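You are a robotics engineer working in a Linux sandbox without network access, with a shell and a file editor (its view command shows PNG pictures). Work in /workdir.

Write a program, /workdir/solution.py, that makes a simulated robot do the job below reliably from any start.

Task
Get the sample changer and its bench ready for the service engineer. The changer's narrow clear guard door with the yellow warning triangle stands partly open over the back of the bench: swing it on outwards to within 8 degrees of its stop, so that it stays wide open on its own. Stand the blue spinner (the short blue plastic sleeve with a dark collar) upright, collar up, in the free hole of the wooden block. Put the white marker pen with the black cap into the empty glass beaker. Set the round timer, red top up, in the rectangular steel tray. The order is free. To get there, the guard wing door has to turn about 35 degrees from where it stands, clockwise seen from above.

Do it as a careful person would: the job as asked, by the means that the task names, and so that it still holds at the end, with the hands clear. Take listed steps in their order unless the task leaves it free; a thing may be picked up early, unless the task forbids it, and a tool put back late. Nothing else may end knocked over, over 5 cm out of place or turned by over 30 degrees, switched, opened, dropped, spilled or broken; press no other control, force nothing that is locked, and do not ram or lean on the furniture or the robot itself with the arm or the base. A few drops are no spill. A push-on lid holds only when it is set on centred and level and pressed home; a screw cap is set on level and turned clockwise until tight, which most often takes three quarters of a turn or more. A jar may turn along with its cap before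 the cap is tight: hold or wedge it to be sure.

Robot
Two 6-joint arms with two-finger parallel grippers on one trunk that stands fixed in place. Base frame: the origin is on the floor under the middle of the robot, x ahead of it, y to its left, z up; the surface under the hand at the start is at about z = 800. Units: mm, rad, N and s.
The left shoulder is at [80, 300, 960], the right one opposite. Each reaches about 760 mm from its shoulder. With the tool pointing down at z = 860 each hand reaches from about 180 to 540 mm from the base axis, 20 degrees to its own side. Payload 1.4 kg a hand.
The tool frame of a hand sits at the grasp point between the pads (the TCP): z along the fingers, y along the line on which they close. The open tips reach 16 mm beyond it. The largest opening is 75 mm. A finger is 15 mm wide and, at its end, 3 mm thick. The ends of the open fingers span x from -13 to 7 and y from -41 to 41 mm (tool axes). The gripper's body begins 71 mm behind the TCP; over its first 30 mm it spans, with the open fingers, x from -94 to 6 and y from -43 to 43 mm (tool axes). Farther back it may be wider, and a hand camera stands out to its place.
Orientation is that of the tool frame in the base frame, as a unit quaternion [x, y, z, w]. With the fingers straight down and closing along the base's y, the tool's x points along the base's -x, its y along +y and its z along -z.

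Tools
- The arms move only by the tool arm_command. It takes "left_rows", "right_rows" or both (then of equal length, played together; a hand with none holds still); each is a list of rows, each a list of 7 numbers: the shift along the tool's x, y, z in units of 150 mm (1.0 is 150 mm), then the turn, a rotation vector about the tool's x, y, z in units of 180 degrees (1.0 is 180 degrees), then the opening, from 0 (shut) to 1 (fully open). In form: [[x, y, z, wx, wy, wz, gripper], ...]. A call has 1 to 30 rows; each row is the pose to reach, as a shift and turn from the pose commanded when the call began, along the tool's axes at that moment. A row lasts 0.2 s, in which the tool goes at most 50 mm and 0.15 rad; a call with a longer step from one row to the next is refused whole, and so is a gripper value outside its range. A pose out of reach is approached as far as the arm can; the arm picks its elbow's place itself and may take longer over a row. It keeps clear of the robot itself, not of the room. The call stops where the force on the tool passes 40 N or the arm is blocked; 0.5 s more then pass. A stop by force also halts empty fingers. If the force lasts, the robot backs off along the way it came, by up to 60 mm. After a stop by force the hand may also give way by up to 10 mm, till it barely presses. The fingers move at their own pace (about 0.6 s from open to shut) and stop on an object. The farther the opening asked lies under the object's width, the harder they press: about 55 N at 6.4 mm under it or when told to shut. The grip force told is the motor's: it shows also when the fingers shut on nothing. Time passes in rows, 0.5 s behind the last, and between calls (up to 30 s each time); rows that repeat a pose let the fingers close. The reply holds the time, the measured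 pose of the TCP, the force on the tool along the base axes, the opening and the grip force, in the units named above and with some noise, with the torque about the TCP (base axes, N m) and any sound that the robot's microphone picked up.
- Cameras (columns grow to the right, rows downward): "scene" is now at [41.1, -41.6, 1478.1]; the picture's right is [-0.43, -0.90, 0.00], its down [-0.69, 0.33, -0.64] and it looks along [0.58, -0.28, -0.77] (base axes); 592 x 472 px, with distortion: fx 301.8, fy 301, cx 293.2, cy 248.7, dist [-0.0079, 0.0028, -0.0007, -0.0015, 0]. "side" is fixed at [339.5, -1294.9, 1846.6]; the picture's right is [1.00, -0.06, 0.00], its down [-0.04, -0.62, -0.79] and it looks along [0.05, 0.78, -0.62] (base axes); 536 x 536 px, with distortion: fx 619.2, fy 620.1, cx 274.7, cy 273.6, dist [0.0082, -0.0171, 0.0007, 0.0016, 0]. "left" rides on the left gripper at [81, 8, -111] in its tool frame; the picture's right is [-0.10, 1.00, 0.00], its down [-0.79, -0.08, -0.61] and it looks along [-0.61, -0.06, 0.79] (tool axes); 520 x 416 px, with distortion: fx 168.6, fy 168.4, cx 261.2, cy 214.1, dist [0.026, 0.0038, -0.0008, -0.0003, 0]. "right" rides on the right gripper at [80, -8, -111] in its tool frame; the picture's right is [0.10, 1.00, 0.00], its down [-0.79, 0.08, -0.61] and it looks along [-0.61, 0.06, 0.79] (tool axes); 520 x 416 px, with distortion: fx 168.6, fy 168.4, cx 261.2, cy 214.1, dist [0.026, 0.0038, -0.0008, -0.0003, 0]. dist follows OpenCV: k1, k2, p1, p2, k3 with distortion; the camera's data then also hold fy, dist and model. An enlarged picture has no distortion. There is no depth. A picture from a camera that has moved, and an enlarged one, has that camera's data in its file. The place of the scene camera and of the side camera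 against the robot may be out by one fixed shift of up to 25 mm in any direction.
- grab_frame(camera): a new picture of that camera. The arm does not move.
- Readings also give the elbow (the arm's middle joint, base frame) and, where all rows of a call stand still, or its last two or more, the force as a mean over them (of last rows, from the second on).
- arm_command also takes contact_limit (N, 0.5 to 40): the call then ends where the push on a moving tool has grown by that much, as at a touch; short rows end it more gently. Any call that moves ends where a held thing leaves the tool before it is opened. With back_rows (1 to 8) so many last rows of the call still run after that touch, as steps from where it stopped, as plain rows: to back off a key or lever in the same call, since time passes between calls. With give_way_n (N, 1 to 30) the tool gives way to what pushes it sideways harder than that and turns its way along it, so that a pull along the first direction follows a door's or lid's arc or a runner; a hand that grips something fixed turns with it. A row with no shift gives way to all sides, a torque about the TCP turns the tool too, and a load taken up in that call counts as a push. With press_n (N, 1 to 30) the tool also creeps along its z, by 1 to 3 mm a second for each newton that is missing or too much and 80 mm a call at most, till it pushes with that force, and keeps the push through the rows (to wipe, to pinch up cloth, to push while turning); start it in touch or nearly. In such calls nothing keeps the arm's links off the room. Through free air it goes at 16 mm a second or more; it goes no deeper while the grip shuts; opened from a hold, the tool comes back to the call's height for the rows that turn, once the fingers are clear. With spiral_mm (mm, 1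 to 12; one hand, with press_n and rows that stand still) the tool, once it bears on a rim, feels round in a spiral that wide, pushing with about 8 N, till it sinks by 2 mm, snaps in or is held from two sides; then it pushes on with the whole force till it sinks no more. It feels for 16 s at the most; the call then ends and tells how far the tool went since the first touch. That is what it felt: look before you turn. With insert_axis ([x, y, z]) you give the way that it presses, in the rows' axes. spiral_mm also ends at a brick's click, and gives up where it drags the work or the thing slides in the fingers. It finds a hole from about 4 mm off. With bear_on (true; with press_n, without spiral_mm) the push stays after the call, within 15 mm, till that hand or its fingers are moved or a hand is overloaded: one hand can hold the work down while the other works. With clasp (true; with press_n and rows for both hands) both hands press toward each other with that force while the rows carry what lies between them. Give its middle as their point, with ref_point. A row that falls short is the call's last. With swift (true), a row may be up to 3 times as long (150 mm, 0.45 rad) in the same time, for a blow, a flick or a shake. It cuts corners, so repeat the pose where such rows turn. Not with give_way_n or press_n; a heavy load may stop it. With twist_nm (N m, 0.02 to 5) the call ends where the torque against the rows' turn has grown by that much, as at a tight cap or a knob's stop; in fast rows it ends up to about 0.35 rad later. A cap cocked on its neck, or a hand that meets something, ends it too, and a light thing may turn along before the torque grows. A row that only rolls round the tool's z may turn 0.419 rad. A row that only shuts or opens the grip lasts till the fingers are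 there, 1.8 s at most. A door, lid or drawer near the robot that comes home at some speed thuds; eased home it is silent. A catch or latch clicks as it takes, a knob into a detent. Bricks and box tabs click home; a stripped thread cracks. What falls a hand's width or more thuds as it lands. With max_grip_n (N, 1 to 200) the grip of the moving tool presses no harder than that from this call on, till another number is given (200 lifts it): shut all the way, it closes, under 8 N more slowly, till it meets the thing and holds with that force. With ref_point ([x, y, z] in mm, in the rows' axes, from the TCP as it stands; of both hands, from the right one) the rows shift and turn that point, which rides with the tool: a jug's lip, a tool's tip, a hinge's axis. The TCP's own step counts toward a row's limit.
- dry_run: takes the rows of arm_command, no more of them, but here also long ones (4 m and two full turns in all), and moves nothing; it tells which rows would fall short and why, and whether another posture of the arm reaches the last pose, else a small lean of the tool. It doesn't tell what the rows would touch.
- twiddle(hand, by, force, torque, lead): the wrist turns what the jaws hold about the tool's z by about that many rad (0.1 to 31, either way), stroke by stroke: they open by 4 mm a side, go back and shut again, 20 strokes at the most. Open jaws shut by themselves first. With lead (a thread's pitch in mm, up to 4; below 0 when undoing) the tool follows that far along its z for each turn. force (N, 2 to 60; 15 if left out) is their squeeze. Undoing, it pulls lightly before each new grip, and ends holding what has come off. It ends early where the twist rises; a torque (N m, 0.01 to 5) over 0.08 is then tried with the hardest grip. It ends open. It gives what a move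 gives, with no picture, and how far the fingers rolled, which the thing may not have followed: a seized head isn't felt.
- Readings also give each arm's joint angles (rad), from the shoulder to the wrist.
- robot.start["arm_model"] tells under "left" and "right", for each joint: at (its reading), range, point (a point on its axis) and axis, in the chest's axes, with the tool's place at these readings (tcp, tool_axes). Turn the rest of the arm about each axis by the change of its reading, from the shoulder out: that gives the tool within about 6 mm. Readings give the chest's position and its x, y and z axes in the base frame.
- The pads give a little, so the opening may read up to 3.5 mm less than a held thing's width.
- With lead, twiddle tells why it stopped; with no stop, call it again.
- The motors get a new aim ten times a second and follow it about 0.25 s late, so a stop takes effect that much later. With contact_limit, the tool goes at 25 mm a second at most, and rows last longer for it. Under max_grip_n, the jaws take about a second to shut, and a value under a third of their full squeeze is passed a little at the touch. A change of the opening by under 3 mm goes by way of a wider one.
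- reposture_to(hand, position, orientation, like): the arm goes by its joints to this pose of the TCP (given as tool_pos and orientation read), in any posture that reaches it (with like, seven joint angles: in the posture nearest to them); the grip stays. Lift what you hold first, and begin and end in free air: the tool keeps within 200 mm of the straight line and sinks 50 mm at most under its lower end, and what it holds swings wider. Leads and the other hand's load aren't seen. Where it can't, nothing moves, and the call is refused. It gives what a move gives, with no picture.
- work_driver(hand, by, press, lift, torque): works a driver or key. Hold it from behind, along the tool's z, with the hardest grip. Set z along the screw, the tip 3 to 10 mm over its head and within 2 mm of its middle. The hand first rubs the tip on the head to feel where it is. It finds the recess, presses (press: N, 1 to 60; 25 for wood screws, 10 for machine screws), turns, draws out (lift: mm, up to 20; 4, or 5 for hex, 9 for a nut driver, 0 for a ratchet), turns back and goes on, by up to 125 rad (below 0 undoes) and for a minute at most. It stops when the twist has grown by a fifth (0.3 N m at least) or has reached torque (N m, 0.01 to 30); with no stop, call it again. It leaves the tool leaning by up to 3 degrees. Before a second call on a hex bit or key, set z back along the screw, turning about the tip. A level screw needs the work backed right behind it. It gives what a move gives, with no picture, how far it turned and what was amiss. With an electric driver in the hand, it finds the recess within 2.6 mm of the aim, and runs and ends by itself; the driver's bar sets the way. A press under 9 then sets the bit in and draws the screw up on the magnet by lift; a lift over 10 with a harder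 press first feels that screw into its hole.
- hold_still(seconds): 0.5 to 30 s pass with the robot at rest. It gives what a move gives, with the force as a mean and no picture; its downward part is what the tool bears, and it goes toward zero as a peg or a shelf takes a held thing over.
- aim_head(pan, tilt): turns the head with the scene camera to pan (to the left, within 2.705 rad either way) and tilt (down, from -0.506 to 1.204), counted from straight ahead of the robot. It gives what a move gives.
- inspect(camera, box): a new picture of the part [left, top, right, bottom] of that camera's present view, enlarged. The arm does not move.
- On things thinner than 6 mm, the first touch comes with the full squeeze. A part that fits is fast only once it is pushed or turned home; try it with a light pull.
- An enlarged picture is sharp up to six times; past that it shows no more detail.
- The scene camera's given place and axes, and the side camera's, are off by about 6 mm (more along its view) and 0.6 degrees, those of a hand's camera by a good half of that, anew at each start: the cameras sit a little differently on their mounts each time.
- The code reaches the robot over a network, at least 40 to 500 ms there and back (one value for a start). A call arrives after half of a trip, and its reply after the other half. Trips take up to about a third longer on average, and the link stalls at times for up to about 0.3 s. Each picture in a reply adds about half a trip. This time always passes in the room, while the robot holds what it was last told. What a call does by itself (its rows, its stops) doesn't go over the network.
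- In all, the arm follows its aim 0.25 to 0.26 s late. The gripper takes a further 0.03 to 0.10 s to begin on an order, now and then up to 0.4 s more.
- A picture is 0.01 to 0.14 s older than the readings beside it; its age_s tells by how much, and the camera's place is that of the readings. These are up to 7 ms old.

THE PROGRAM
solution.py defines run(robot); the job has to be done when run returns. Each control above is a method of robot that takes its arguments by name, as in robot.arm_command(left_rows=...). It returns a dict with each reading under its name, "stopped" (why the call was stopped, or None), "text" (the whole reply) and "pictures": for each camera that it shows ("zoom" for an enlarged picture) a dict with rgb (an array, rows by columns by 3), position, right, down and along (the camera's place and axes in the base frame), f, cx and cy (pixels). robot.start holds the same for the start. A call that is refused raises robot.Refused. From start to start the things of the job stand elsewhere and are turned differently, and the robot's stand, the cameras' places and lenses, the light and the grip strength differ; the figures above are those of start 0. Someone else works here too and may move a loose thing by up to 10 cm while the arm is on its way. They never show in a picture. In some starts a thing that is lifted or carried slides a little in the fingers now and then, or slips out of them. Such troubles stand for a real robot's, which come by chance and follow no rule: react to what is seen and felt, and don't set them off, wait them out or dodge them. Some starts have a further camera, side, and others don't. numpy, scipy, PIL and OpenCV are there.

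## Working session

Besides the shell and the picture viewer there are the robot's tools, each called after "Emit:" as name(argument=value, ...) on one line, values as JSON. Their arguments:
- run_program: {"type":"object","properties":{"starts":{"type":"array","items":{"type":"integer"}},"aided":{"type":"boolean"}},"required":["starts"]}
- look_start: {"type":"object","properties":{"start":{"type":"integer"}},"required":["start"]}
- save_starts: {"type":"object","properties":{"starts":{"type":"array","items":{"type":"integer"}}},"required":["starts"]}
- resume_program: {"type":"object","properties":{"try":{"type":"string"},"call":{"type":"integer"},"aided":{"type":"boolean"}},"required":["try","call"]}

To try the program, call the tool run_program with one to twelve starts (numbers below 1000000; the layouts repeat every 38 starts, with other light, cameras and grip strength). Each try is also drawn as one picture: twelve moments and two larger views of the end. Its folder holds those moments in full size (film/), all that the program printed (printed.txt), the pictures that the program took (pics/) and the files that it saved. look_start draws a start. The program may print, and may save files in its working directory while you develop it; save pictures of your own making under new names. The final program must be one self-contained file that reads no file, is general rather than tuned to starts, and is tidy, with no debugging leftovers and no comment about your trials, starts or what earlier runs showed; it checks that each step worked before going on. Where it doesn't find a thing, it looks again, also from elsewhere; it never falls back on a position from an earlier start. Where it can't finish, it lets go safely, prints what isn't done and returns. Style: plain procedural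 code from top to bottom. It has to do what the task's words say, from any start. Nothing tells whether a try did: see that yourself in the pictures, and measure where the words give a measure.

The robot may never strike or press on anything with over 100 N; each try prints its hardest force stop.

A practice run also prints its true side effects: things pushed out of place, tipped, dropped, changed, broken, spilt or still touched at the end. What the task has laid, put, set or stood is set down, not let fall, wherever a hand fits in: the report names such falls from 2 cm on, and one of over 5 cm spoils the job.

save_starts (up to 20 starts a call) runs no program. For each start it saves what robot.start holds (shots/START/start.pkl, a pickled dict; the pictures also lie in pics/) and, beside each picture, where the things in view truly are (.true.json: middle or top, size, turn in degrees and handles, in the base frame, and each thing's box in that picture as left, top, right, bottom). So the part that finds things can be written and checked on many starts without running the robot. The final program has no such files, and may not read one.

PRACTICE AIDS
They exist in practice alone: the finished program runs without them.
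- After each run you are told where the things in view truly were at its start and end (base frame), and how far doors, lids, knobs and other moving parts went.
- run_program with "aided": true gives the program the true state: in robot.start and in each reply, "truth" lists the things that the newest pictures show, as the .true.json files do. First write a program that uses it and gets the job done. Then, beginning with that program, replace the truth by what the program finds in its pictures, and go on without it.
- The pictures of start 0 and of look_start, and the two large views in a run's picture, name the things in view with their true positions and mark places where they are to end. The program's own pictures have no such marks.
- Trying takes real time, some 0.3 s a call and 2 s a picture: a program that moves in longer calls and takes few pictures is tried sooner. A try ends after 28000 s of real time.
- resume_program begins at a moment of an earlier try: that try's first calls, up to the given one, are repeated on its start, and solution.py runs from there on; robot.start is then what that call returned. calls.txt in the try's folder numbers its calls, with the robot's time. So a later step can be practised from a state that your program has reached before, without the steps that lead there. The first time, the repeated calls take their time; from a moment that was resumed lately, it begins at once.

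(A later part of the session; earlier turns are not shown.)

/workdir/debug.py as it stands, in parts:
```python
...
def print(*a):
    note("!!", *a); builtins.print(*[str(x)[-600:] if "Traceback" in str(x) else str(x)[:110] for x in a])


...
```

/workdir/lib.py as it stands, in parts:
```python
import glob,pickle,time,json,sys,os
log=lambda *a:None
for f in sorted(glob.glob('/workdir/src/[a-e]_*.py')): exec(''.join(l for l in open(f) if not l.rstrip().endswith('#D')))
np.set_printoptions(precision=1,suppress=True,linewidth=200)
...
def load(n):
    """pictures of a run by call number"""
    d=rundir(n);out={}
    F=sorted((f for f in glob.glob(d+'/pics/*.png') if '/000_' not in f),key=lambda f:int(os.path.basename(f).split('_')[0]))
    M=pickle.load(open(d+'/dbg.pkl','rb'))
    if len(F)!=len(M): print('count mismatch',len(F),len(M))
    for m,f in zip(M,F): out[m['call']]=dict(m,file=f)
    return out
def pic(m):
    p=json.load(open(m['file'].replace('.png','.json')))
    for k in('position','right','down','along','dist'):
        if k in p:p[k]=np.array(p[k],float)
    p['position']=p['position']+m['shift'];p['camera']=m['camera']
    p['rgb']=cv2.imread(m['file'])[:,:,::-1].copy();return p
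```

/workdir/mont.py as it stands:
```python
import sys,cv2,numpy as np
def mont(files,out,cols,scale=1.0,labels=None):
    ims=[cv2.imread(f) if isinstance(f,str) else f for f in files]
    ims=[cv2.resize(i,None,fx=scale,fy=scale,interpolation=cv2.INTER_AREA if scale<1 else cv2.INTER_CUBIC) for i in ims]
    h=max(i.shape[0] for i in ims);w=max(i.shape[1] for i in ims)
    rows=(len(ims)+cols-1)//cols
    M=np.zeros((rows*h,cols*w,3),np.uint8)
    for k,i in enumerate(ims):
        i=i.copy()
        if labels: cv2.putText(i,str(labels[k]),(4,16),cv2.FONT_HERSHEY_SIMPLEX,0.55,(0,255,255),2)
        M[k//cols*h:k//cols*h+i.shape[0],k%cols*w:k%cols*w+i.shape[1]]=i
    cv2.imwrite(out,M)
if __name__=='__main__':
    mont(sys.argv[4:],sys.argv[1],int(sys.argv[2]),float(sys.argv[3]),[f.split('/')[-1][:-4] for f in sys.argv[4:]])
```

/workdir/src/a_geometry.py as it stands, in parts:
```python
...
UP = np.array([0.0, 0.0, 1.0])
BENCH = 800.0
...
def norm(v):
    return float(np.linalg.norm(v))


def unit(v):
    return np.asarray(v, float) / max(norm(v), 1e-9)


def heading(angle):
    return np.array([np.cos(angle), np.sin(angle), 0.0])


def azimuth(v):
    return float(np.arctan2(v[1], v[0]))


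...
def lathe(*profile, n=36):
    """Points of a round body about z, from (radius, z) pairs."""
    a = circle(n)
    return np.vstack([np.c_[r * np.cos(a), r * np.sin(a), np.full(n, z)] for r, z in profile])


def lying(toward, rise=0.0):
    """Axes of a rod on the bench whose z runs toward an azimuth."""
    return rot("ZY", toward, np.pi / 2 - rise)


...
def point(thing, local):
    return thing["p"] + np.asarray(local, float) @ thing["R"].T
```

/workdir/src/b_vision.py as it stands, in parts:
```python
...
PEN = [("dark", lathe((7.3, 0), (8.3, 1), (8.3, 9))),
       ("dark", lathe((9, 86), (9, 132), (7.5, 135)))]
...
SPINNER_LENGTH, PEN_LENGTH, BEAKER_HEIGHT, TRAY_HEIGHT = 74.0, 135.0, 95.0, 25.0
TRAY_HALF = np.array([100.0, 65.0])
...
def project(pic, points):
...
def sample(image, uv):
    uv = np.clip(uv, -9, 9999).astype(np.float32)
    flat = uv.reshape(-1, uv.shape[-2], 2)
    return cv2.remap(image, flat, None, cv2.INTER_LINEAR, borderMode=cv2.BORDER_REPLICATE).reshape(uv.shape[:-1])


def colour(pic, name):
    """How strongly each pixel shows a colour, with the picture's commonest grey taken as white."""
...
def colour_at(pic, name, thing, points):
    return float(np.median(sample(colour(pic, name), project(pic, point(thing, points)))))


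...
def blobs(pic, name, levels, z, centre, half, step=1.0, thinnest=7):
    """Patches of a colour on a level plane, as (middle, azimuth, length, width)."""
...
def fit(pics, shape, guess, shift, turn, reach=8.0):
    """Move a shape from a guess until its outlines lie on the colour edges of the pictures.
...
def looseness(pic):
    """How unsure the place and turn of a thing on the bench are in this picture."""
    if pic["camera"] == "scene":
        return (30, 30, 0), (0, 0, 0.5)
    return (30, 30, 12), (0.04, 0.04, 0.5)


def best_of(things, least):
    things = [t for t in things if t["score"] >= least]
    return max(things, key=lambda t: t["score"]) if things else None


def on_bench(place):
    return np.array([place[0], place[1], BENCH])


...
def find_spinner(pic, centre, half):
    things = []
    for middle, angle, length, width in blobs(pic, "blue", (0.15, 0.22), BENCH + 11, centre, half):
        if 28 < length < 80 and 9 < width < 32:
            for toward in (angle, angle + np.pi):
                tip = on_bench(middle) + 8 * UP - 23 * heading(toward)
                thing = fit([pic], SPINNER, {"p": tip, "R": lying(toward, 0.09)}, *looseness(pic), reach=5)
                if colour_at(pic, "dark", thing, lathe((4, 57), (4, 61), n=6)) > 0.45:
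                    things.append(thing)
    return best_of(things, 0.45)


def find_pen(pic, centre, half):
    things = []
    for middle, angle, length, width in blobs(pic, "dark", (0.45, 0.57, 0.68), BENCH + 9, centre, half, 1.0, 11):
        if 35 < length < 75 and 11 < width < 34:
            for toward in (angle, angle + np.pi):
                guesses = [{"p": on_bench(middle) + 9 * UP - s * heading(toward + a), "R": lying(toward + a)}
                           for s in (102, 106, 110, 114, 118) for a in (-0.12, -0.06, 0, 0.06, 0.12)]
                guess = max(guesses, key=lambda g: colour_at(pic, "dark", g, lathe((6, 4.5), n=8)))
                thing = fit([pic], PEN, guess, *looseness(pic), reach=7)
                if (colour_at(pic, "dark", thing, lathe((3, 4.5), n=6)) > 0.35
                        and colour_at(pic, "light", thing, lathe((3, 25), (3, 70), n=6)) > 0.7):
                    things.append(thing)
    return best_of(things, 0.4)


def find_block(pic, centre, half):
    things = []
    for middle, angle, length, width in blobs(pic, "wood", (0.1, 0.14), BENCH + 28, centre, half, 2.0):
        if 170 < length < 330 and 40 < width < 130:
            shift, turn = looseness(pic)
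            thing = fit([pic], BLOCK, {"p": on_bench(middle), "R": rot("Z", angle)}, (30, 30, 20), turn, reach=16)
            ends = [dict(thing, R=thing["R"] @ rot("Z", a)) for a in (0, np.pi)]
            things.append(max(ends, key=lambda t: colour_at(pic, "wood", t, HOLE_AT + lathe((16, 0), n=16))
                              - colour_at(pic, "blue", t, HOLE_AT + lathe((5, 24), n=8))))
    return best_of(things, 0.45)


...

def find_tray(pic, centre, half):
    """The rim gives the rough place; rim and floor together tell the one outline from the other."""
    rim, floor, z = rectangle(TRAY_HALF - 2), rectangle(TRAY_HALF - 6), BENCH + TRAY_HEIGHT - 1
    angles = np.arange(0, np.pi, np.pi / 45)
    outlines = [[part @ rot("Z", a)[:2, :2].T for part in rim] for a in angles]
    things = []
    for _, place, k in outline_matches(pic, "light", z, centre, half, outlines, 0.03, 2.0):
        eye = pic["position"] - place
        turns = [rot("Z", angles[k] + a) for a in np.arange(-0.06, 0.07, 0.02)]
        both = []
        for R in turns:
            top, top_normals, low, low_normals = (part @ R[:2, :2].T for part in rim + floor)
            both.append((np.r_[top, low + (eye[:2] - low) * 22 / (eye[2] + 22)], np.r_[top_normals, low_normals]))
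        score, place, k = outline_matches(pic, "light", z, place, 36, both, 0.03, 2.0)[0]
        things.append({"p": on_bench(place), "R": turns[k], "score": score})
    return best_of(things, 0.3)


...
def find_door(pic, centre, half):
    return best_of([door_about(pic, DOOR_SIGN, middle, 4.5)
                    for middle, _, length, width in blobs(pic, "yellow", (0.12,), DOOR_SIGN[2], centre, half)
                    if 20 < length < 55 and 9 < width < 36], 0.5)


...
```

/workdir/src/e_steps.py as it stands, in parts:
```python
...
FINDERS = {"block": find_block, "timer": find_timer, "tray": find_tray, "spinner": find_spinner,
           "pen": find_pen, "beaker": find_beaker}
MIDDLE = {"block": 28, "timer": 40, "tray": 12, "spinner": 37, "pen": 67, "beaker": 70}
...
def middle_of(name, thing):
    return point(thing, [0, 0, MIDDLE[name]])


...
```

View /workdir/v/m.png

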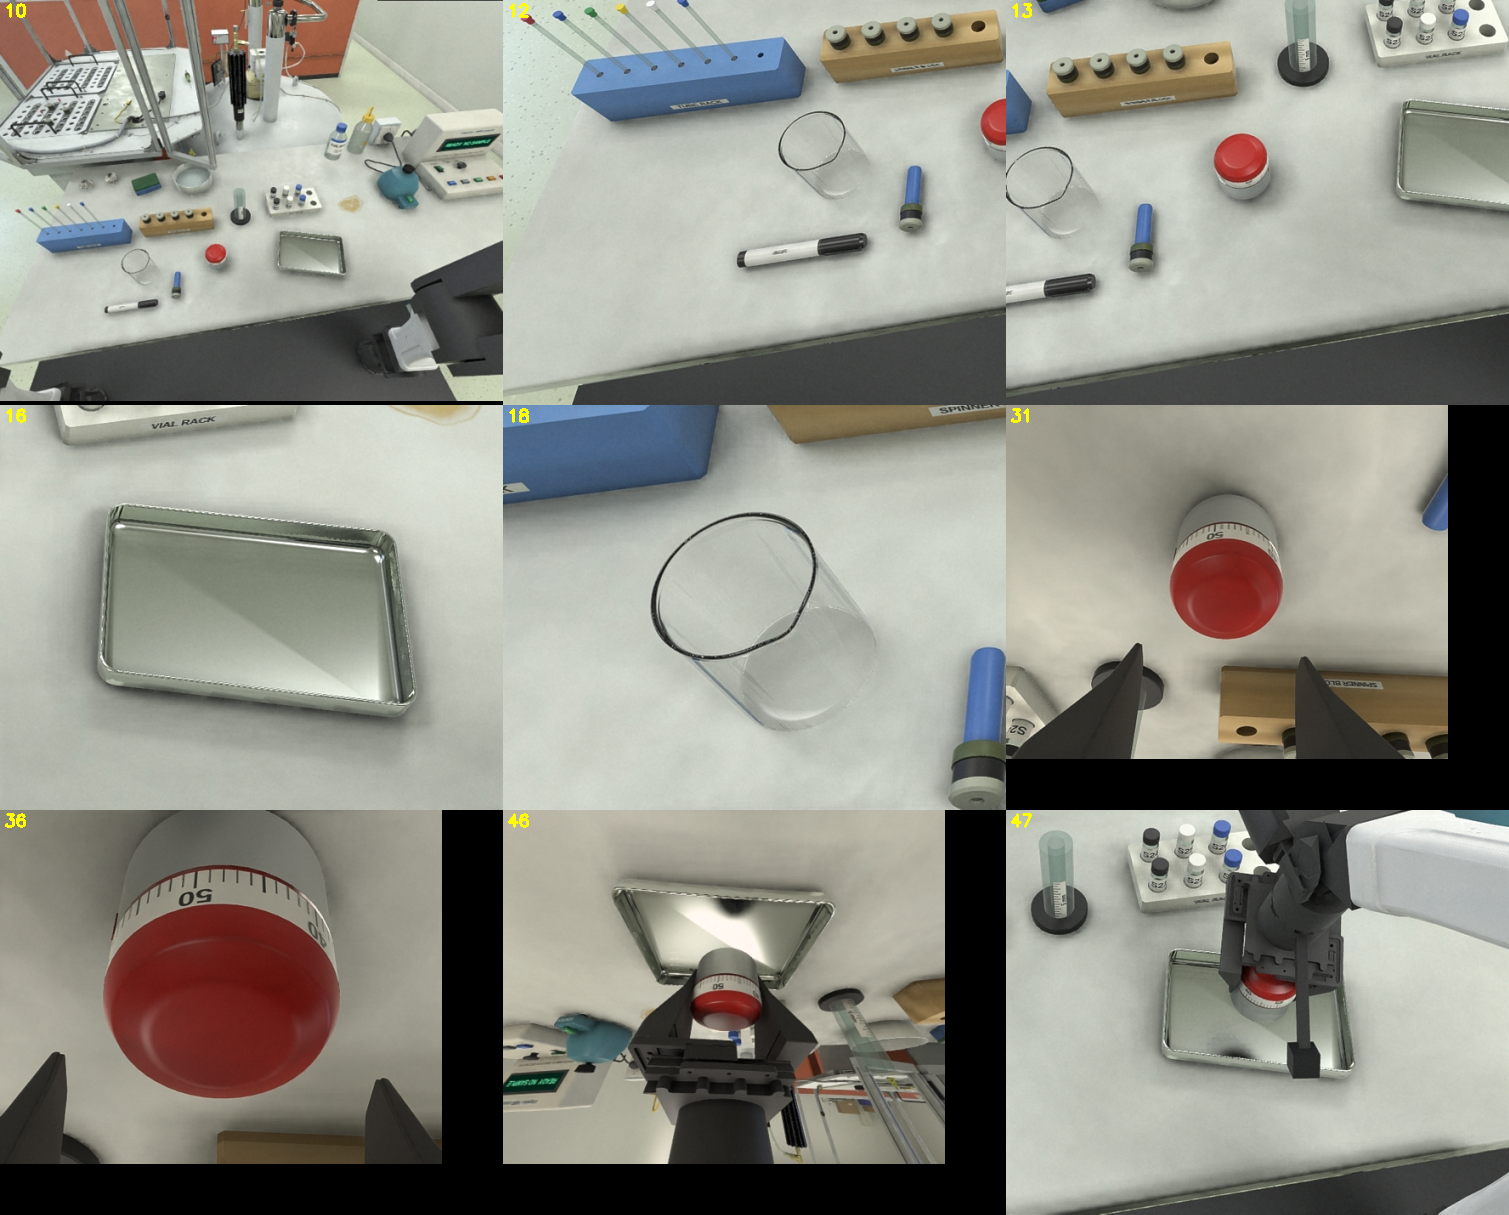

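```bash
cd /workdir; cat > t16.py <<'E'
from lib import *
AA=[pickle.load(open(f'runs/010_start{i}/arm.pkl','rb')) for i in (4,25)]
for k in range(1,44):
    s=str(AA[0][k][0])
    for A in AA:
        s+=' | got %s dq %s'%(A[k][1]-A[k-1][1],np.degrees(np.array(A[k][3])-A[k-1][3])[[0,1,3,4]])
    print(s)
E
python3 t16.py
```

```text
[  0.   0. -20.] | got [  1.    3.6 -15.2] dq [ 0.3  1.2  2.2 -3.9] | got [  0.9  -0.5 -17.1] dq [-0.1  1.   2.8 -4.1]
[0. 0. 3.] | got [ 0.  -0.2  0.2] dq [0. 0. 0. 0.] | got [ 0.   0.1 -0.2] dq [0. 0. 0. 0.]
[0. 0. 3.] | got [-0.2 -0.6 -0.1] dq [-0.1  0.   0.   0.2] | got [-0.4 -0.3  0.4] dq [ 0.   0.  -0.3  0.5]
[0. 0. 3.] | got [-1.5 -0.3 -1.7] dq [ 0.1  0.  -0.2  0.8] | got [0.6 0.3 1.7] dq [ 0.   0.  -0.4  0.4]
[0. 0. 3.] | got [ 0.1 -0.4  0.5] dq [ 0.   0.  -0.2  0.3] | got [-1.1 -0.1  0. ] dq [ 0.   0.  -0.1  0.5]
[0. 0. 3.] | got [-0.3  0.3  2.6] dq [ 0.  -0.1 -0.6  0.7] | got [ 0.1 -0.1  1.6] dq [ 0.   0.  -0.6  0.9]
[0. 0. 3.] | got [ 0.2 -0.2  1.6] dq [ 0.   0.  -0.3  0.7] | got [0.6 0.2 2.9] dq [ 0.   0.  -0.7  0.7]
[0. 0. 3.] | got [0.7 0.7 2.8] dq [ 0.   0.  -0.7  0.5] | got [ 1.  -0.8  2.8] dq [-0.1 -0.1 -0.6  0.6]
[ 0.  0. -3.] | got [0.  0.  0.2] dq [0.  0.  0.1 0. ] | got [-0.4  1.  -0.4] dq [0.1 0.1 0.  0. ]
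[ 0.  0. -3.] | got [0.3 0.  0.5] dq [ 0.   0.   0.  -0.2] | got [0.4 0.  0.5] dq [ 0.   0.   0.  -0.1]
[ 0.  0. -3.] | got [-0.3 -0.2 -2.7] dq [ 0.   0.   0.5 -0.6] | got [ 0.9 -0.2 -0.6] dq [ 0.   0.   0.4 -0.7]
[ 0.  0. -3.] | got [-0.2  0.8 -0.7] dq [ 0.   0.1  0.3 -0.4] | got [-0.9 -0.7 -2.6] dq [ 0.   0.   0.6 -0.6]
[ 0.  0. -3.] | got [ 0.3  0.  -1.5] dq [ 0.   0.   0.4 -0.7] | got [ 0.7  0.6 -0.6] dq [ 0.   0.   0.3 -0.7]
[ 0.  0. -3.] | got [ 0.3 -0.7 -1.3] dq [-0.1  0.   0.5 -0.6] | got [-0.6 -0.4 -2.3] dq [ 0.   0.   0.5 -0.4]
[ 0.  0. -3.] | got [-0.4 -0.2 -2.1] dq [ 0.1  0.   0.5 -0.5] | got [-0.7 -0.2 -2.4] dq [-0.1  0.   0.6 -0.7]
[0.  1.5 0. ] | got [-0.3  0.9 -0.4] dq [ 0.   0.   0.  -0.1] | got [ 0.4  1.1 -1.1] dq [ 0.2  0.2  0.  -0.2]
[0.  1.5 0. ] | got [ 0.   0.1 -0.3] dq [0.1 0.1 0.  0. ] | got [0.  1.2 0. ] dq [ 0.1  0.   0.1 -0.2]
[0.  1.5 0. ] | got [-1.4  1.8 -1.4] dq [0.2 0.1 0.  0. ] | got [ 0.   0.5 -0.2] dq [0.1 0.  0.  0. ]
[0.  1.5 0. ] | got [-0.1  1.6 -1.4] dq [ 0.2  0.4 -0.3  0. ] | got [-0.5  1.7 -0.6] dq [0.2 0.1 0.  0. ]
[0.  1.5 0. ] | got [0.  1.4 1.5] dq [ 0.1  0.  -0.2  0. ] | got [-0.2  1.8  0.1] dq [ 0.2  0.   0.  -0.1]
[ 0.  -1.5  0. ] | got [ 0.1 -0.1  0.2] dq [0. 0. 0. 0.] | got [ 0.1 -0.5 -0.1] dq [-0.1  0.   0.   0. ]
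[ 0.  -1.5  0. ] | got [ 0.2 -0.3 -0.1] dq [-0.1  0.   0.   0. ] | got [ 0.2 -1.  -0.4] dq [-0.1  0.   0.   0. ]
[ 0.  -1.5  0. ] | got [ 0.8 -1.2  0. ] dq [-0.1  0.   0.   0. ] | got [ 0.2 -0.4  0.2] dq [-0.1  0.   0.   0. ]
[ 0.  -1.5  0. ] | got [-0.2 -0.6 -1.5] dq [-0.1  0.   0.3 -0.1] | got [ 0.  -1.5 -0.1] dq [-0.1  0.   0.   0. ]
[ 0.  -1.5  0. ] | got [-0.4 -1.3 -2.2] dq [ 0.  -0.1  0.4 -0.2] | got [ 0.6 -2.4  0. ] dq [-0.3  0.   0.   0. ]
[1.5 0.  0. ] | got [ 0.2 -0.3 -0.4] dq [-0.1  0.1  0.   0. ] | got [ 0.2  0.  -1.4] dq [0.  0.2 0.  0.1]
[1.5 0.  0. ] | got [ 0.8 -0.8  0.1] dq [-0.1  0.   0.   0. ] | got [ 0.1  0.1 -1.6] dq [ 0.   0.2  0.  -0.1]
[1.5 0.  0. ] | got [ 1.1 -0.6  0.4] dq [-0.1  0.  -0.1  0. ] | got [ 1.2  0.1 -0.7] dq [ 0.   0.3 -0.2  0. ]
[1.5 0.  0. ] | got [0.9 0.4 1.1] dq [ 0.   0.1 -0.3  0. ] | got [ 2.5 -0.1  1.1] dq [-0.1  0.4 -0.7  0.1]
[1.5 0.  0. ] | got [1.7 0.8 1.3] dq [-0.1  0.3 -0.5  0. ] | got [2.1 0.5 0.1] dq [ 0.1  0.4 -0.5  0. ]
[-1.5  0.   0. ] | got [ 0.4 -0.4  0.1] dq [-0.1  0.   0.   0. ] | got [0.  0.  0.2] dq [0. 0. 0. 0.]
[-1.5  0.   0. ] | got [-0.1  0.1  0.1] dq [0. 0. 0. 0.] | got [ 0.  -0.3  0.1] dq [-0.1 -0.1  0.   0. ]
[-1.5  0.   0. ] | got [-0.2  0.3  0. ] dq [0.1 0.  0.  0. ] | got [-1.6  0.2 -2.5] dq [0.1 0.  0.4 0. ]
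[-1.5  0.   0. ] | got [-2.3  0.1 -3.7] dq [0.1 0.  0.5 0. ] | got [-1.6 -0.4 -2.1] dq [0.  0.  0.3 0. ]
[-1.5  0.   0. ] | got [-1.8 -1.5 -4.3] dq [ 0.  -0.1  0.6 -0.1] | got [-1.6 -0.2 -2.2] dq [-0.1 -0.1  0.4  0. ]
[ 0.3 -0.3  1.6] | got [ 0.6 -0.9  0.2] dq [-0.1  0.   0.   0. ] | got [0.1 0.1 0.9] dq [ 0.1 -0.1  0.   0. ]
[ 0.3 -1.3  0.9] | got [-0.1  0.  -0.1] dq [0. 0. 0. 0.] | got [ 0.1 -0.7  0.2] dq [-0.1  0.   0.   0. ]
[ 3.3  2.4 -1.8] | got [ 0.5 -0.3 -0.2] dq [0. 0. 0. 0.] | got [0.1 1.5 0.5] dq [ 0.1  0.1 -0.1  0. ]
[-3.2 -1.6  0.1] | got [-0.4  0.6  0.7] dq [0.1 0.  0.  0. ] | got [ 0.6 -0.9  0.8] dq [-0.1 -0.1 -0.1  0. ]
[-5.8 -0.5 -3.1] | got [-5.2 -2.  -6.9] dq [ 0.1 -0.5  1.9 -0.9] | got [-6.9 -0.7 -5.8] dq [ 0.  -0.7  2.  -0.5]
[-1.8 -1.4 -0.8] | got [-1.4 -1.   0.4] dq [ 0.  -0.4  0.7 -0.3] | got [-1.9 -0.9  0.4] dq [-0.1 -0.5  0.5 -0.1]
[ 1.   2.6 -0.3] | got [ 0.   0.3 -0.5] dq [ 0.1  0.1 -0.1  0. ] | got [0.6 1.  0. ] dq [ 0.1  0.1  0.1 -0.3]
[ 3.4 -1.7  0.9] | got [ 1.8 -0.6  2.8] dq [-0.2 -0.1 -0.3  0. ] | got [ 0.3 -0.6  0.6] dq [-0.1  0.  -0.1  0. ]
```

```bash
cd /workdir; cat > t17.py <<'E'
from lib import *
NAMES = {"timer": "kitchen timer", "tray": "parts tray", "spinner": "spare spinner", "pen": "marker pen", "beaker": "lab beaker"}
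def load_d(d):
    import lib
    lib.rundir=lambda n:d
    return load(0)
which=sys.argv[1:] or list(NAMES)
for d in sorted(glob.glob('runs/010_*')):
    D=list(load_d(d).values());row=D[-1]['things']['row'];T=D[-1]['truth']
    off=(row['p']-(np.array(T['free spinner block hole']['top'])+[0,90,-6]))*[1,1,0]
    tiles=[(pic(m),on_bench(row['p']+[-180,y,0])) for m,y in zip(D[2:5],(190,-130,-450))]
    for k,n in enumerate(NAMES):
        if n not in which: continue
        c=np.array(T[NAMES[n]]['centre'])+off;s='';t0=time.time()
        for p,args in [(p,(cc,[190,220])) for p,cc in tiles]+[(pic(D[5+k]),(c,70+MIDDLE[n]))]:
            t=FINDERS[n](p,*args)
            if t is None: s+=' |   -      '
            else:
                e=norm((middle_of(n,t)-c)[:2]);s+=' | %s%.2f %4.1f'%('X' if e>10 else ' ',t['score'],min(e,99))
        print(d[-2:],n[:4],s,'%.1fs'%(time.time()-t0))
    if 'door' in sys.argv:
        t=find_door(pic(D[10]),row['p']+[220,-50,150],200);print(d[-2:],t['p']-off-T['guard wing door']['pivot'],np.degrees(azimuth(t['R'][:,0])),t['score'])
E
python3 t17.py | sort -k2,2 -s; python3 t17.py door
```

```text
15 beak  |  0.85  2.2 |   -       |   -       |  0.75  2.0 0.2s
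18 beak  |  0.67  3.5 |   -       |   -       |  0.77  3.2 0.2s
20 beak  |  0.67  1.7 |   -       |   -       |  0.75  1.4 0.2s
25 beak  |  0.67  1.2 |   -       |   -       |  0.82  1.6 0.2s
31 beak  |  0.88  3.0 |  0.92  2.8 |   -       |  0.82  2.9 0.1s
34 beak  |  0.93  1.4 |  0.90  1.4 |   -       |  0.93  1.5 0.2s
t4 beak  |  0.80  1.3 |  0.67  0.9 |   -       |  0.72  1.7 0.2s
t9 beak  |  0.72  3.2 |   -       |   -       |  0.80  3.0 0.2s
15 pen  |  0.79  2.1 |   -       |   -       |  0.77  1.7 0.4s
18 pen  |  0.78  1.5 |   -       |   -       |  0.74  1.8 0.4s
20 pen  |   -       |   -       |   -       |  0.61  1.4 0.4s
25 pen  |  0.74  2.4 |   -       |   -       |  0.73  2.0 0.5s
31 pen  |  0.77  3.6 |   -       |   -       |  0.58  3.4 0.3s
34 pen  |  0.71  3.4 |   -       |   -       |  0.72  3.0 0.3s
t4 pen  |   -       |   -       |   -       |   -       0.4s
t9 pen  |  0.74  2.3 |   -       |   -       |  0.74  1.8 0.4s
15 spin  |  0.77  0.7 |  0.77  0.7 |   -       |  0.77  0.7 0.2s
18 spin  |  0.78  1.2 |  0.78  1.3 |   -       |  0.78  1.6 0.1s
20 spin  |  0.78  0.7 |  0.78  0.8 |   -       |  0.78  0.8 0.2s
25 spin  |  0.77  0.8 |  0.77  0.8 |   -       |  0.77  0.6 0.1s
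31 spin  |  0.78  1.6 |  0.78  1.6 |   -       |  0.78  1.4 0.2s
34 spin  |  0.78  1.7 |  0.78  1.6 |   -       |  0.78  1.3 0.1s
t4 spin  |  0.78  0.7 |  0.78  0.8 |   -       |  0.78  0.6 0.2s
t9 spin  |  0.78  1.1 |  0.78  1.1 |   -       |  0.78  0.8 0.1s
15 time  |   -       |  1.00  1.3 |   -       |  0.90  1.0 0.1s
18 time  |   -       |  1.00  1.1 |   -       |  0.97  1.1 0.1s
20 time  |   -       |  1.00  1.4 |   -       |  0.88  0.9 0.1s
25 time  |   -       |  1.00  1.0 |   -       |  0.95  0.7 0.1s
31 time  |   -       |  1.00  2.3 |  1.00  2.3 |  0.87  2.2 0.2s
34 time  |   -       |  1.00  1.4 |   -       |  0.90  1.0 0.1s
t4 time  |   -       |  1.00  1.6 |   -       |  0.88  1.0 0.1s
t9 time  |   -       |  1.00  1.0 |   -       |  0.93  1.2 0.1s
15 tray  | X0.35 99.0 | X0.48 10.6 |  0.67  2.2 |  0.66  2.8 1.0s
18 tray  | X0.32 99.0 | X0.35 99.0 |  0.72  2.2 |  0.71  2.0 1.0s
20 tray  | X0.34 99.0 |  0.68  3.0 |  0.69  3.0 |  0.71  2.0 1.0s
25 tray  |   -       | X0.39 99.0 |  0.75  2.8 |  0.76  2.8 0.9s
31 tray  |   -       | X0.33 99.0 |  0.71  4.2 |  0.69  4.5 1.0s
34 tray  | X0.34 99.0 | X0.52 20.0 |  0.75  2.2 |  0.74  2.0 0.9s
t4 tray  | X0.44 99.0 | X0.35 59.2 |  0.70  1.0 |  0.71  2.0 1.0s
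t9 tray  | X0.34 99.0 |  0.64  3.2 |  0.63  1.4 |  0.62  2.0 0.9s
15 [1.2 2.  0. ] -122.0 0.9257863
18 [2.4 4.1 0. ] -121.0 0.89430857
20 [-1.3  4.   0. ] -121.0 0.8476524
25 [0.9 1.1 0. ] -122.0 0.90467656
31 [0.5 0.8 0. ] -122.0 0.8653015
34 [-0.9  1.5  0. ] -122.0 0.91347015
t4 [-1.2  4.1  0. ] -121.0 0.85139567
t9 [2.8 0.7 0. ] -122.0 0.89631015
```

```bash
cd /workdir; python3 - <<'E'
s=open('src/b_vision.py').read()
old=s[s.index('def find_pen('):s.index('def find_block(')]
new='''def along_rod(pic, name, rod, radius, stations, aside=0.0):
    """A colour along a rod, on the line of its skin that faces the camera, or a line beside that."""
    axis = rod["R"][:, 2]
    across = unit(np.cross(axis, pic["position"] - rod["p"]))
    skin = rod["p"] + radius * np.cross(across, axis) + aside * across
    return float(np.median(sample(colour(pic, name), project(pic, skin + np.outer(stations, axis)))))


def find_pen(pic, centre, half):
    """The black cap, a white barrel with shaded sides, and the black plug at its other end."""
    things, barrel = [], np.arange(14, 82, 3)
    for middle, angle, length, width in blobs(pic, "dark", (0.45, 0.57, 0.68), BENCH + 9, centre, half, 1.0, 11):
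        if 35 < length < 75 and 11 < width < 34:
            for toward in (angle, angle + np.pi):
                guesses = [{"p": on_bench(middle) + 9 * UP - s * heading(toward + a), "R": lying(toward + a)}
                           for s in range(98, 125, 3) for a in (-0.12, -0.06, 0, 0.06, 0.12)]
                guess = max(guesses, key=lambda g: sum(along_rod(pic, "dark", g, 7, [3, 6], a) for a in (-4, 0, 4)))
                thing = fit([pic], PEN, guess, *looseness(pic), reach=7)
                white = along_rod(pic, "light", thing, 8, barrel)
                shade = min(along_rod(pic, "light", thing, 0, barrel, a) for a in (-9, -7.5, 7.5, 9))
                log("pen", thing["score"], along_rod(pic, "dark", thing, 8, [3, 4.5, 6]), white, shade)  #D
                if along_rod(pic, "dark", thing, 8, [3, 4.5, 6]) > 0.35 and white > 0.7 and shade < 0.85 * white:
                    things.append(thing)
    return best_of(things, 0.4)


'''
s=s.replace(old,new)
s=s.replace('if colour_at(pic, "dark", thing, lathe((4, 57), (4, 61), n=6)) > 0.45:','if along_rod(pic, "dark", thing, 12, [53, 56, 59, 62, 65]) > 0.45:')
open('src/b_vision.py','w').write(s)
s=open('lib.py').read()
s=s.replace("log=lambda *a:None","log=lambda *a:(print('   ',*[round(x,2) if isinstance(x,float) else x for x in a]) if os.environ.get('V') else None)").replace("if not l.rstrip().endswith('#D')","if not l.strip().startswith('log_')")
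open('lib.py','w').write(s)
E
python3 t17.py pen spinner| sort -k2,2 -s; V=1 python3 t17.py pen | grep "^  " | sort -k2,2 -n -r | awk 'NR%4==0' | tr '\n' ';' | sed 's/   *pen//g'
```

```text
15 pen  |  0.79  2.1 |   -       |   -       |  0.77  1.7 0.8s
18 pen  |  0.78  1.5 |   -       |   -       |  0.74  1.8 0.8s
20 pen  |  0.74  1.5 |   -       |   -       |  0.61  1.4 0.7s
25 pen  |  0.74  2.4 |   -       |   -       |  0.73  2.0 0.9s
31 pen  |  0.77  3.6 |   -       |   -       |  0.58  3.4 0.6s
34 pen  |  0.71  3.4 |   -       |   -       |  0.71  3.0 0.6s
t4 pen  |  0.75  1.7 |   -       |   -       |  0.63  1.5 0.7s
t9 pen  |  0.74  2.3 |   -       |   -       |  0.74  1.8 0.7s
15 spin  |  0.77  0.7 |  0.77  0.7 |   -       |  0.77  0.7 0.2s
18 spin  |  0.78  1.2 |  0.78  1.3 |   -       |  0.78  1.6 0.2s
20 spin  |  0.78  0.7 |  0.78  0.8 |   -       |  0.78  0.8 0.2s
25 spin  |  0.77  0.8 |  0.77  0.8 |   -       |  0.77  0.6 0.2s
31 spin  |  0.78  1.6 |  0.78  1.6 |   -       |  0.78  1.4 0.2s
34 spin  |  0.78  1.7 |  0.78  1.6 |   -       |  0.78  1.3 0.2s
t4 spin  |  0.78  0.7 |  0.78  0.8 |   -       |  0.78  0.6 0.2s
t9 spin  |  0.78  1.1 |  0.78  1.1 |   -       |  0.78  0.8 0.2s
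 0.78 0.69 1.01 0.43; 0.77 0.7 1.05 0.37; 0.75 0.65 1.07 0.5; 0.74 0.72 1.01 0.39; 0.74 0.72 1.0 0.43; 0.74 0.69 1.03 0.37; 0.74 0.66 1.06 0.46; 0.71 0.7 1.02 0.34; 0.71 0.68 1.0 0.41; 0.62 0.09 1.08 0.47; 0.62 0.07 1.05 0.41; 0.6 0.69 1.05 0.38; 0.58 0.67 1.08 0.4; 0.48 0.3 0.9 0.59; 0.47 0.56 0.51 0.53; 0.44 0.77 0.93 0.42; 0.39 0.78 0.92 0.39; 0.38 0.38 0.73 0.72; 0.37 0.45 0.72 0.76; 0.36 0.58 0.78 0.73; 0.35 0.45 0.73 0.73; 0.34 0.02 0.97 0.41; 0.32 0.42 0.71 0.7; 0.31 0.39 0.7 0.7; 0.3 0.48 0.28 0.27; 0.29 0.65 0.33 0.33; 0.28 0.65 0.38 0.36; 0.27 0.66 0.32 0.32; 0.26 0.05 0.79 0.81; 0.24 0.25 0.67 0.66; 0.23 0.53 0.85 0.64; 0.22 0.54 0.33 0.36; 0.22 0.26 0.73 0.76; 0.22 0.17 0.76 0.74; 0.21 0.41 0.77 0.73; 0.21 0.24 0.75 0.68; 0.2 0.25 0.8 0.7; 0.19 0.45 0.75 0.52; 0.18 0.48 0.52 0.53; 0.18 -0.0 0.98 0.96; 0.17 -0.02 1.01 0.99; 0.15 0.46 0.72 0.58; 0.14 0.15 0.82 0.7; 0.06 0.02 0.99 0.99;
```

```bash
cd /workdir; python3 - <<'E'
s=open('src/b_vision.py').read()
s=s.replace('white > 0.7 and shade < 0.85 * white','white > 0.7 and shade < 0.75 * white').replace('''                log("pen", thing["score"], along_rod(pic, "dark", thing, 8, [3, 4.5, 6]), white, shade)  #D\n''','')
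s=s.replace('''        things.append({"p": on_bench(place), "R": turns[k], "score": score})
    return best_of(things, 0.3)
''','''        tray = {"p": on_bench(place), "R": turns[k]}
        sides = sorted(rim_shown(pic, tray, axis, side) for axis in (0, 1) for side in (-1, 1))
        things.append(dict(tray, score=(score + sides[0] + sides[1]) / 3))
    return best_of(things, 0.3)
''')
s=s.replace('''def find_tray(pic''','''def rim_shown(pic, tray, axis, side):
    """The share of one side of the tray along which the picture has a strong edge."""
    points = np.full((12, 40, 3), TRAY_HEIGHT - 1)
    points[..., axis] = side * (TRAY_HALF[axis] + np.arange(-7, 5)[:, None])
    points[..., 1 - axis] = np.linspace(-0.8, 0.8, 40) * TRAY_HALF[1 - axis]
    light = sample(colour(pic, "light"), project(pic, point(tray, points)))
    return float(np.minimum(np.abs(light[3:] - light[:-3]) / 0.15, 1).mean(1).max())


def find_tray(pic''')
open('src/b_vision.py','w').write(s)
E
python3 t17.py tray| sort -k2,2 -s; cat > t18.py <<'E'
from lib import *
D=load(9)
for k in (41,47,46):
    t=find_tray(pic(D[k]),D[41]['things']['tray']['p'],150);print(k,t and (t['p']-D[41]['things']['tray']['p'],t['score']))
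E
python3 t18.py
```

```text
15 tray  |   -       | X0.37 10.6 |  0.85  3.6 |  0.85  2.8 0.8s
18 tray  |   -       |   -       |  0.86  2.2 |  0.87  2.0 0.8s
20 tray  |   -       |  0.83  1.0 |  0.87  1.0 |  0.85  2.0 0.8s
25 tray  |   -       |   -       |  0.90  2.8 |  0.92  2.8 0.8s
31 tray  |   -       |   -       |  0.90  4.2 |  0.88  4.5 0.8s
34 tray  |   -       | X0.46 20.0 |  0.91  2.2 |  0.90  2.0 0.9s
t4 tray  |   -       |   -       |  0.89  1.0 |  0.90  2.0 0.8s
t9 tray  |   -       |  0.85  3.2 |  0.84  1.4 |  0.86  2.0 0.8s
41 None
47 (array([-14.,   6.,   0.]), 0.6012482941150665)
46 (array([-2.,  0.,  0.]), 0.609088142712911)
```

```bash
cd /workdir; ls; wc -l src/*.py build.py debug.py lib.py; cat build.py debug.py lib.py show.py
```

```text
build.py
core.py
debug.py
e1.py
e2.py
e3.py
e4.py
kin.py
layouts.pkl
lib.py
mont.py
pics
runs
shots
show.py
solution.py
src
start0
t1.py
t10.py
t11.py
t12.py
t13.py
t14.py
t15.py
t16.py
t17.py
t18.py
t2.py
t3.py
t4.py
t5.py
t6.py
t7.py
t8.py
t9.py
tab.py
tab2.py
v
vis0.py
   86 src/a_geometry.py
  363 src/b_vision.py
  126 src/c_arms.py
  194 src/d_plan.py
  463 src/e_steps.py
    7 build.py
   93 debug.py
   29 lib.py
 1361 total
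import glob,sys,re
s=''.join(open(f).read() for f in sorted(glob.glob('/workdir/src/*.py')))
if 'final' in sys.argv: s=''.join(l for l in s.splitlines(True) if not l.rstrip().endswith('#D'))
else: s+=open('/workdir/debug.py').read()
open('/workdir/solution.py','w').write(s)
compile(s,'solution.py','exec')
print(len(s.splitlines()),'lines')


# ---- development only
import pickle, traceback, builtins
LINES = []


def note(*a):
    LINES.append(" ".join(str(x) for x in a))


def print(*a):
    note("!!", *a); builtins.print(*[str(x)[-600:] if "Traceback" in str(x) else str(x)[:110] for x in a])


DBG = {"pics": [], "truth": {}, "calls": 0}
np.set_printoptions(precision=1, suppress=True, linewidth=220)


def fmt(x):
    if isinstance(x, dict) and "p" in x:
        return "{p %s x %s z %s s %.2f}" % (x["p"], x["R"][:, 0] * 57.3, x["R"][:, 2] * 57.3, x.get("score", 0))
    if isinstance(x, (float, np.floating)): return "%.2f" % x
    if isinstance(x, (list, tuple)): return "(" + " ".join(fmt(v) for v in x) + ")"
    return str(x)


def log(*a):
    note("[%d %.0f]" % (DBG["calls"], state["now"]["time"]), *[fmt(x) for x in a])


def log_move(hand, part, options, full=False):
    n = state["now"]; p, R = pose(hand)
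    note("    #%d mv %s n%d to %s err %s rot %.1f F %s open %.1f %s %s" % (DBG["calls"], hand[0], len(part), part[-1][0], p - part[-1][0], 57.3 * norm(to_rotvec(R.T @ part[-1][1])),
          np.array(n[hand + "_ft_force"]), n[hand + "_opening"], options or "", n["stopped"] or ""))
    extra = [l for l in n["text"].split("\n") if not l.startswith(("left_", "right_", "chest", "time", "head")) and "joints allow" not in l]
    if extra: note("       ", extra)


def log_pic(pic, camera, shift):
    DBG["pics"].append(dict(call=DBG["calls"], camera=camera, shift=shift, pose=None if camera == "scene" else pose(camera), things=dict(things), held=state.get("held"), truth=dict(DBG["truth"])))


NAMES = {"timer": "kitchen timer", "tray": "parts tray", "spinner": "spare spinner", "pen": "marker pen", "beaker": "lab beaker"}


def log_things(names):
    for n in names:
        t = DBG["truth"].get(NAMES.get(n)); c = things.get(n)
        log("seen", n, c, "err", None if not (t and c) else (middle_of(n, c) - t["centre"])[:2])


def log_grasp(name, hand):
    t = DBG["truth"].get(NAMES[name])
    log("grasp", name, pose(hand)[0], "truth", t and t["centre"])


def log_extra(hand):
    grab(hand)


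def log_insert(hand):
    t = DBG["truth"].get("spare spinner"); h = DBG["truth"].get("free spinner block hole")
    if t and h: log("truth spinner", np.array(t["centre"]) - h["top"], t["tilt"], t["yaw"], t["foot_top_z"])


class Spy:
    def __init__(self, robot): self.r = robot; self.Refused = robot.Refused; self.start = robot.start
    def __getattr__(self, k):
        def call(**a):
            DBG["calls"] += 1
            r = getattr(self.r, k)(**a)
            for t in r.get("truth") or []: DBG["truth"][t["name"]] = t
            if k == "dry_run" and "fall short" in r["text"]: note("    dry:", r["text"][:300])
            return r
        return call


def log_start(robot):
    DBG.update(pics=[], truth={t["name"]: t for t in robot.start.get("truth") or []}, calls=0)
    state["robot"] = Spy(robot)


_run = run


def run(robot):
    try:
        _run(robot)
    except Exception:
        print(traceback.format_exc())
    pickle.dump(DBG["pics"], open("dbg.pkl", "wb"))
    open("log.txt", "w").write("\n".join(LINES) + "\n"); LINES.clear()
import glob,pickle,time,json,sys,os
log=lambda *a:(print('   ',*[round(x,2) if isinstance(x,float) else x for x in a]) if os.environ.get('V') else None)
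for f in sorted(glob.glob('/workdir/src/[a-e]_*.py')): exec(''.join(l for l in open(f) if not l.strip().startswith('log_')))
np.set_printoptions(precision=1,suppress=True,linewidth=200)
from mont import mont
def draw(pic,shape,t,im=None,col=(0,255,0)):
    if im is None: im=pic['rgb'][:,:,::-1].copy()
    if t:
        for n,P in shape:
            P=t['p']+P@t['R'].T;P=P[(P-pic['position'])@pic['along']>15]
            if len(P)>3: cv2.polylines(im,[cv2.convexHull((np.clip(project(pic,P),-3000,3000)*16).astype(np.int32))],True,col,1,cv2.LINE_AA,4)
    return im
TRAY=[('x',np.array([[a*100,b*65,25.] for a in(-1,1) for b in(-1,1)]))]
ALL=dict(timer=TIMER,spinner=SPINNER,pen=PEN,beaker=BEAKER,tray=TRAY,block=BLOCK+HOLE)
def rundir(n): return glob.glob('/workdir/runs/%03d_*'%n)[0]
def load(n):
    """pictures of a run by call number"""
    d=rundir(n);out={}
    F=sorted((f for f in glob.glob(d+'/pics/*.png') if '/000_' not in f),key=lambda f:int(os.path.basename(f).split('_')[0]))
    M=pickle.load(open(d+'/dbg.pkl','rb'))
    if len(F)!=len(M): print('count mismatch',len(F),len(M))
    for m,f in zip(M,F): out[m['call']]=dict(m,file=f)
    return out
def pic(m):
    p=json.load(open(m['file'].replace('.png','.json')))
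    for k in('position','right','down','along','dist'):
        if k in p:p[k]=np.array(p[k],float)
    p['position']=p['position']+m['shift'];p['camera']=m['camera']
    p['rgb']=cv2.imread(m['file'])[:,:,::-1].copy();return p
from lib import *
D=load(int(sys.argv[1]));K=[int(a) for a in sys.argv[4:]]
mont([D[k]['file'] for k in K],'v/m.png',int(sys.argv[2]),float(sys.argv[3]),K)
```

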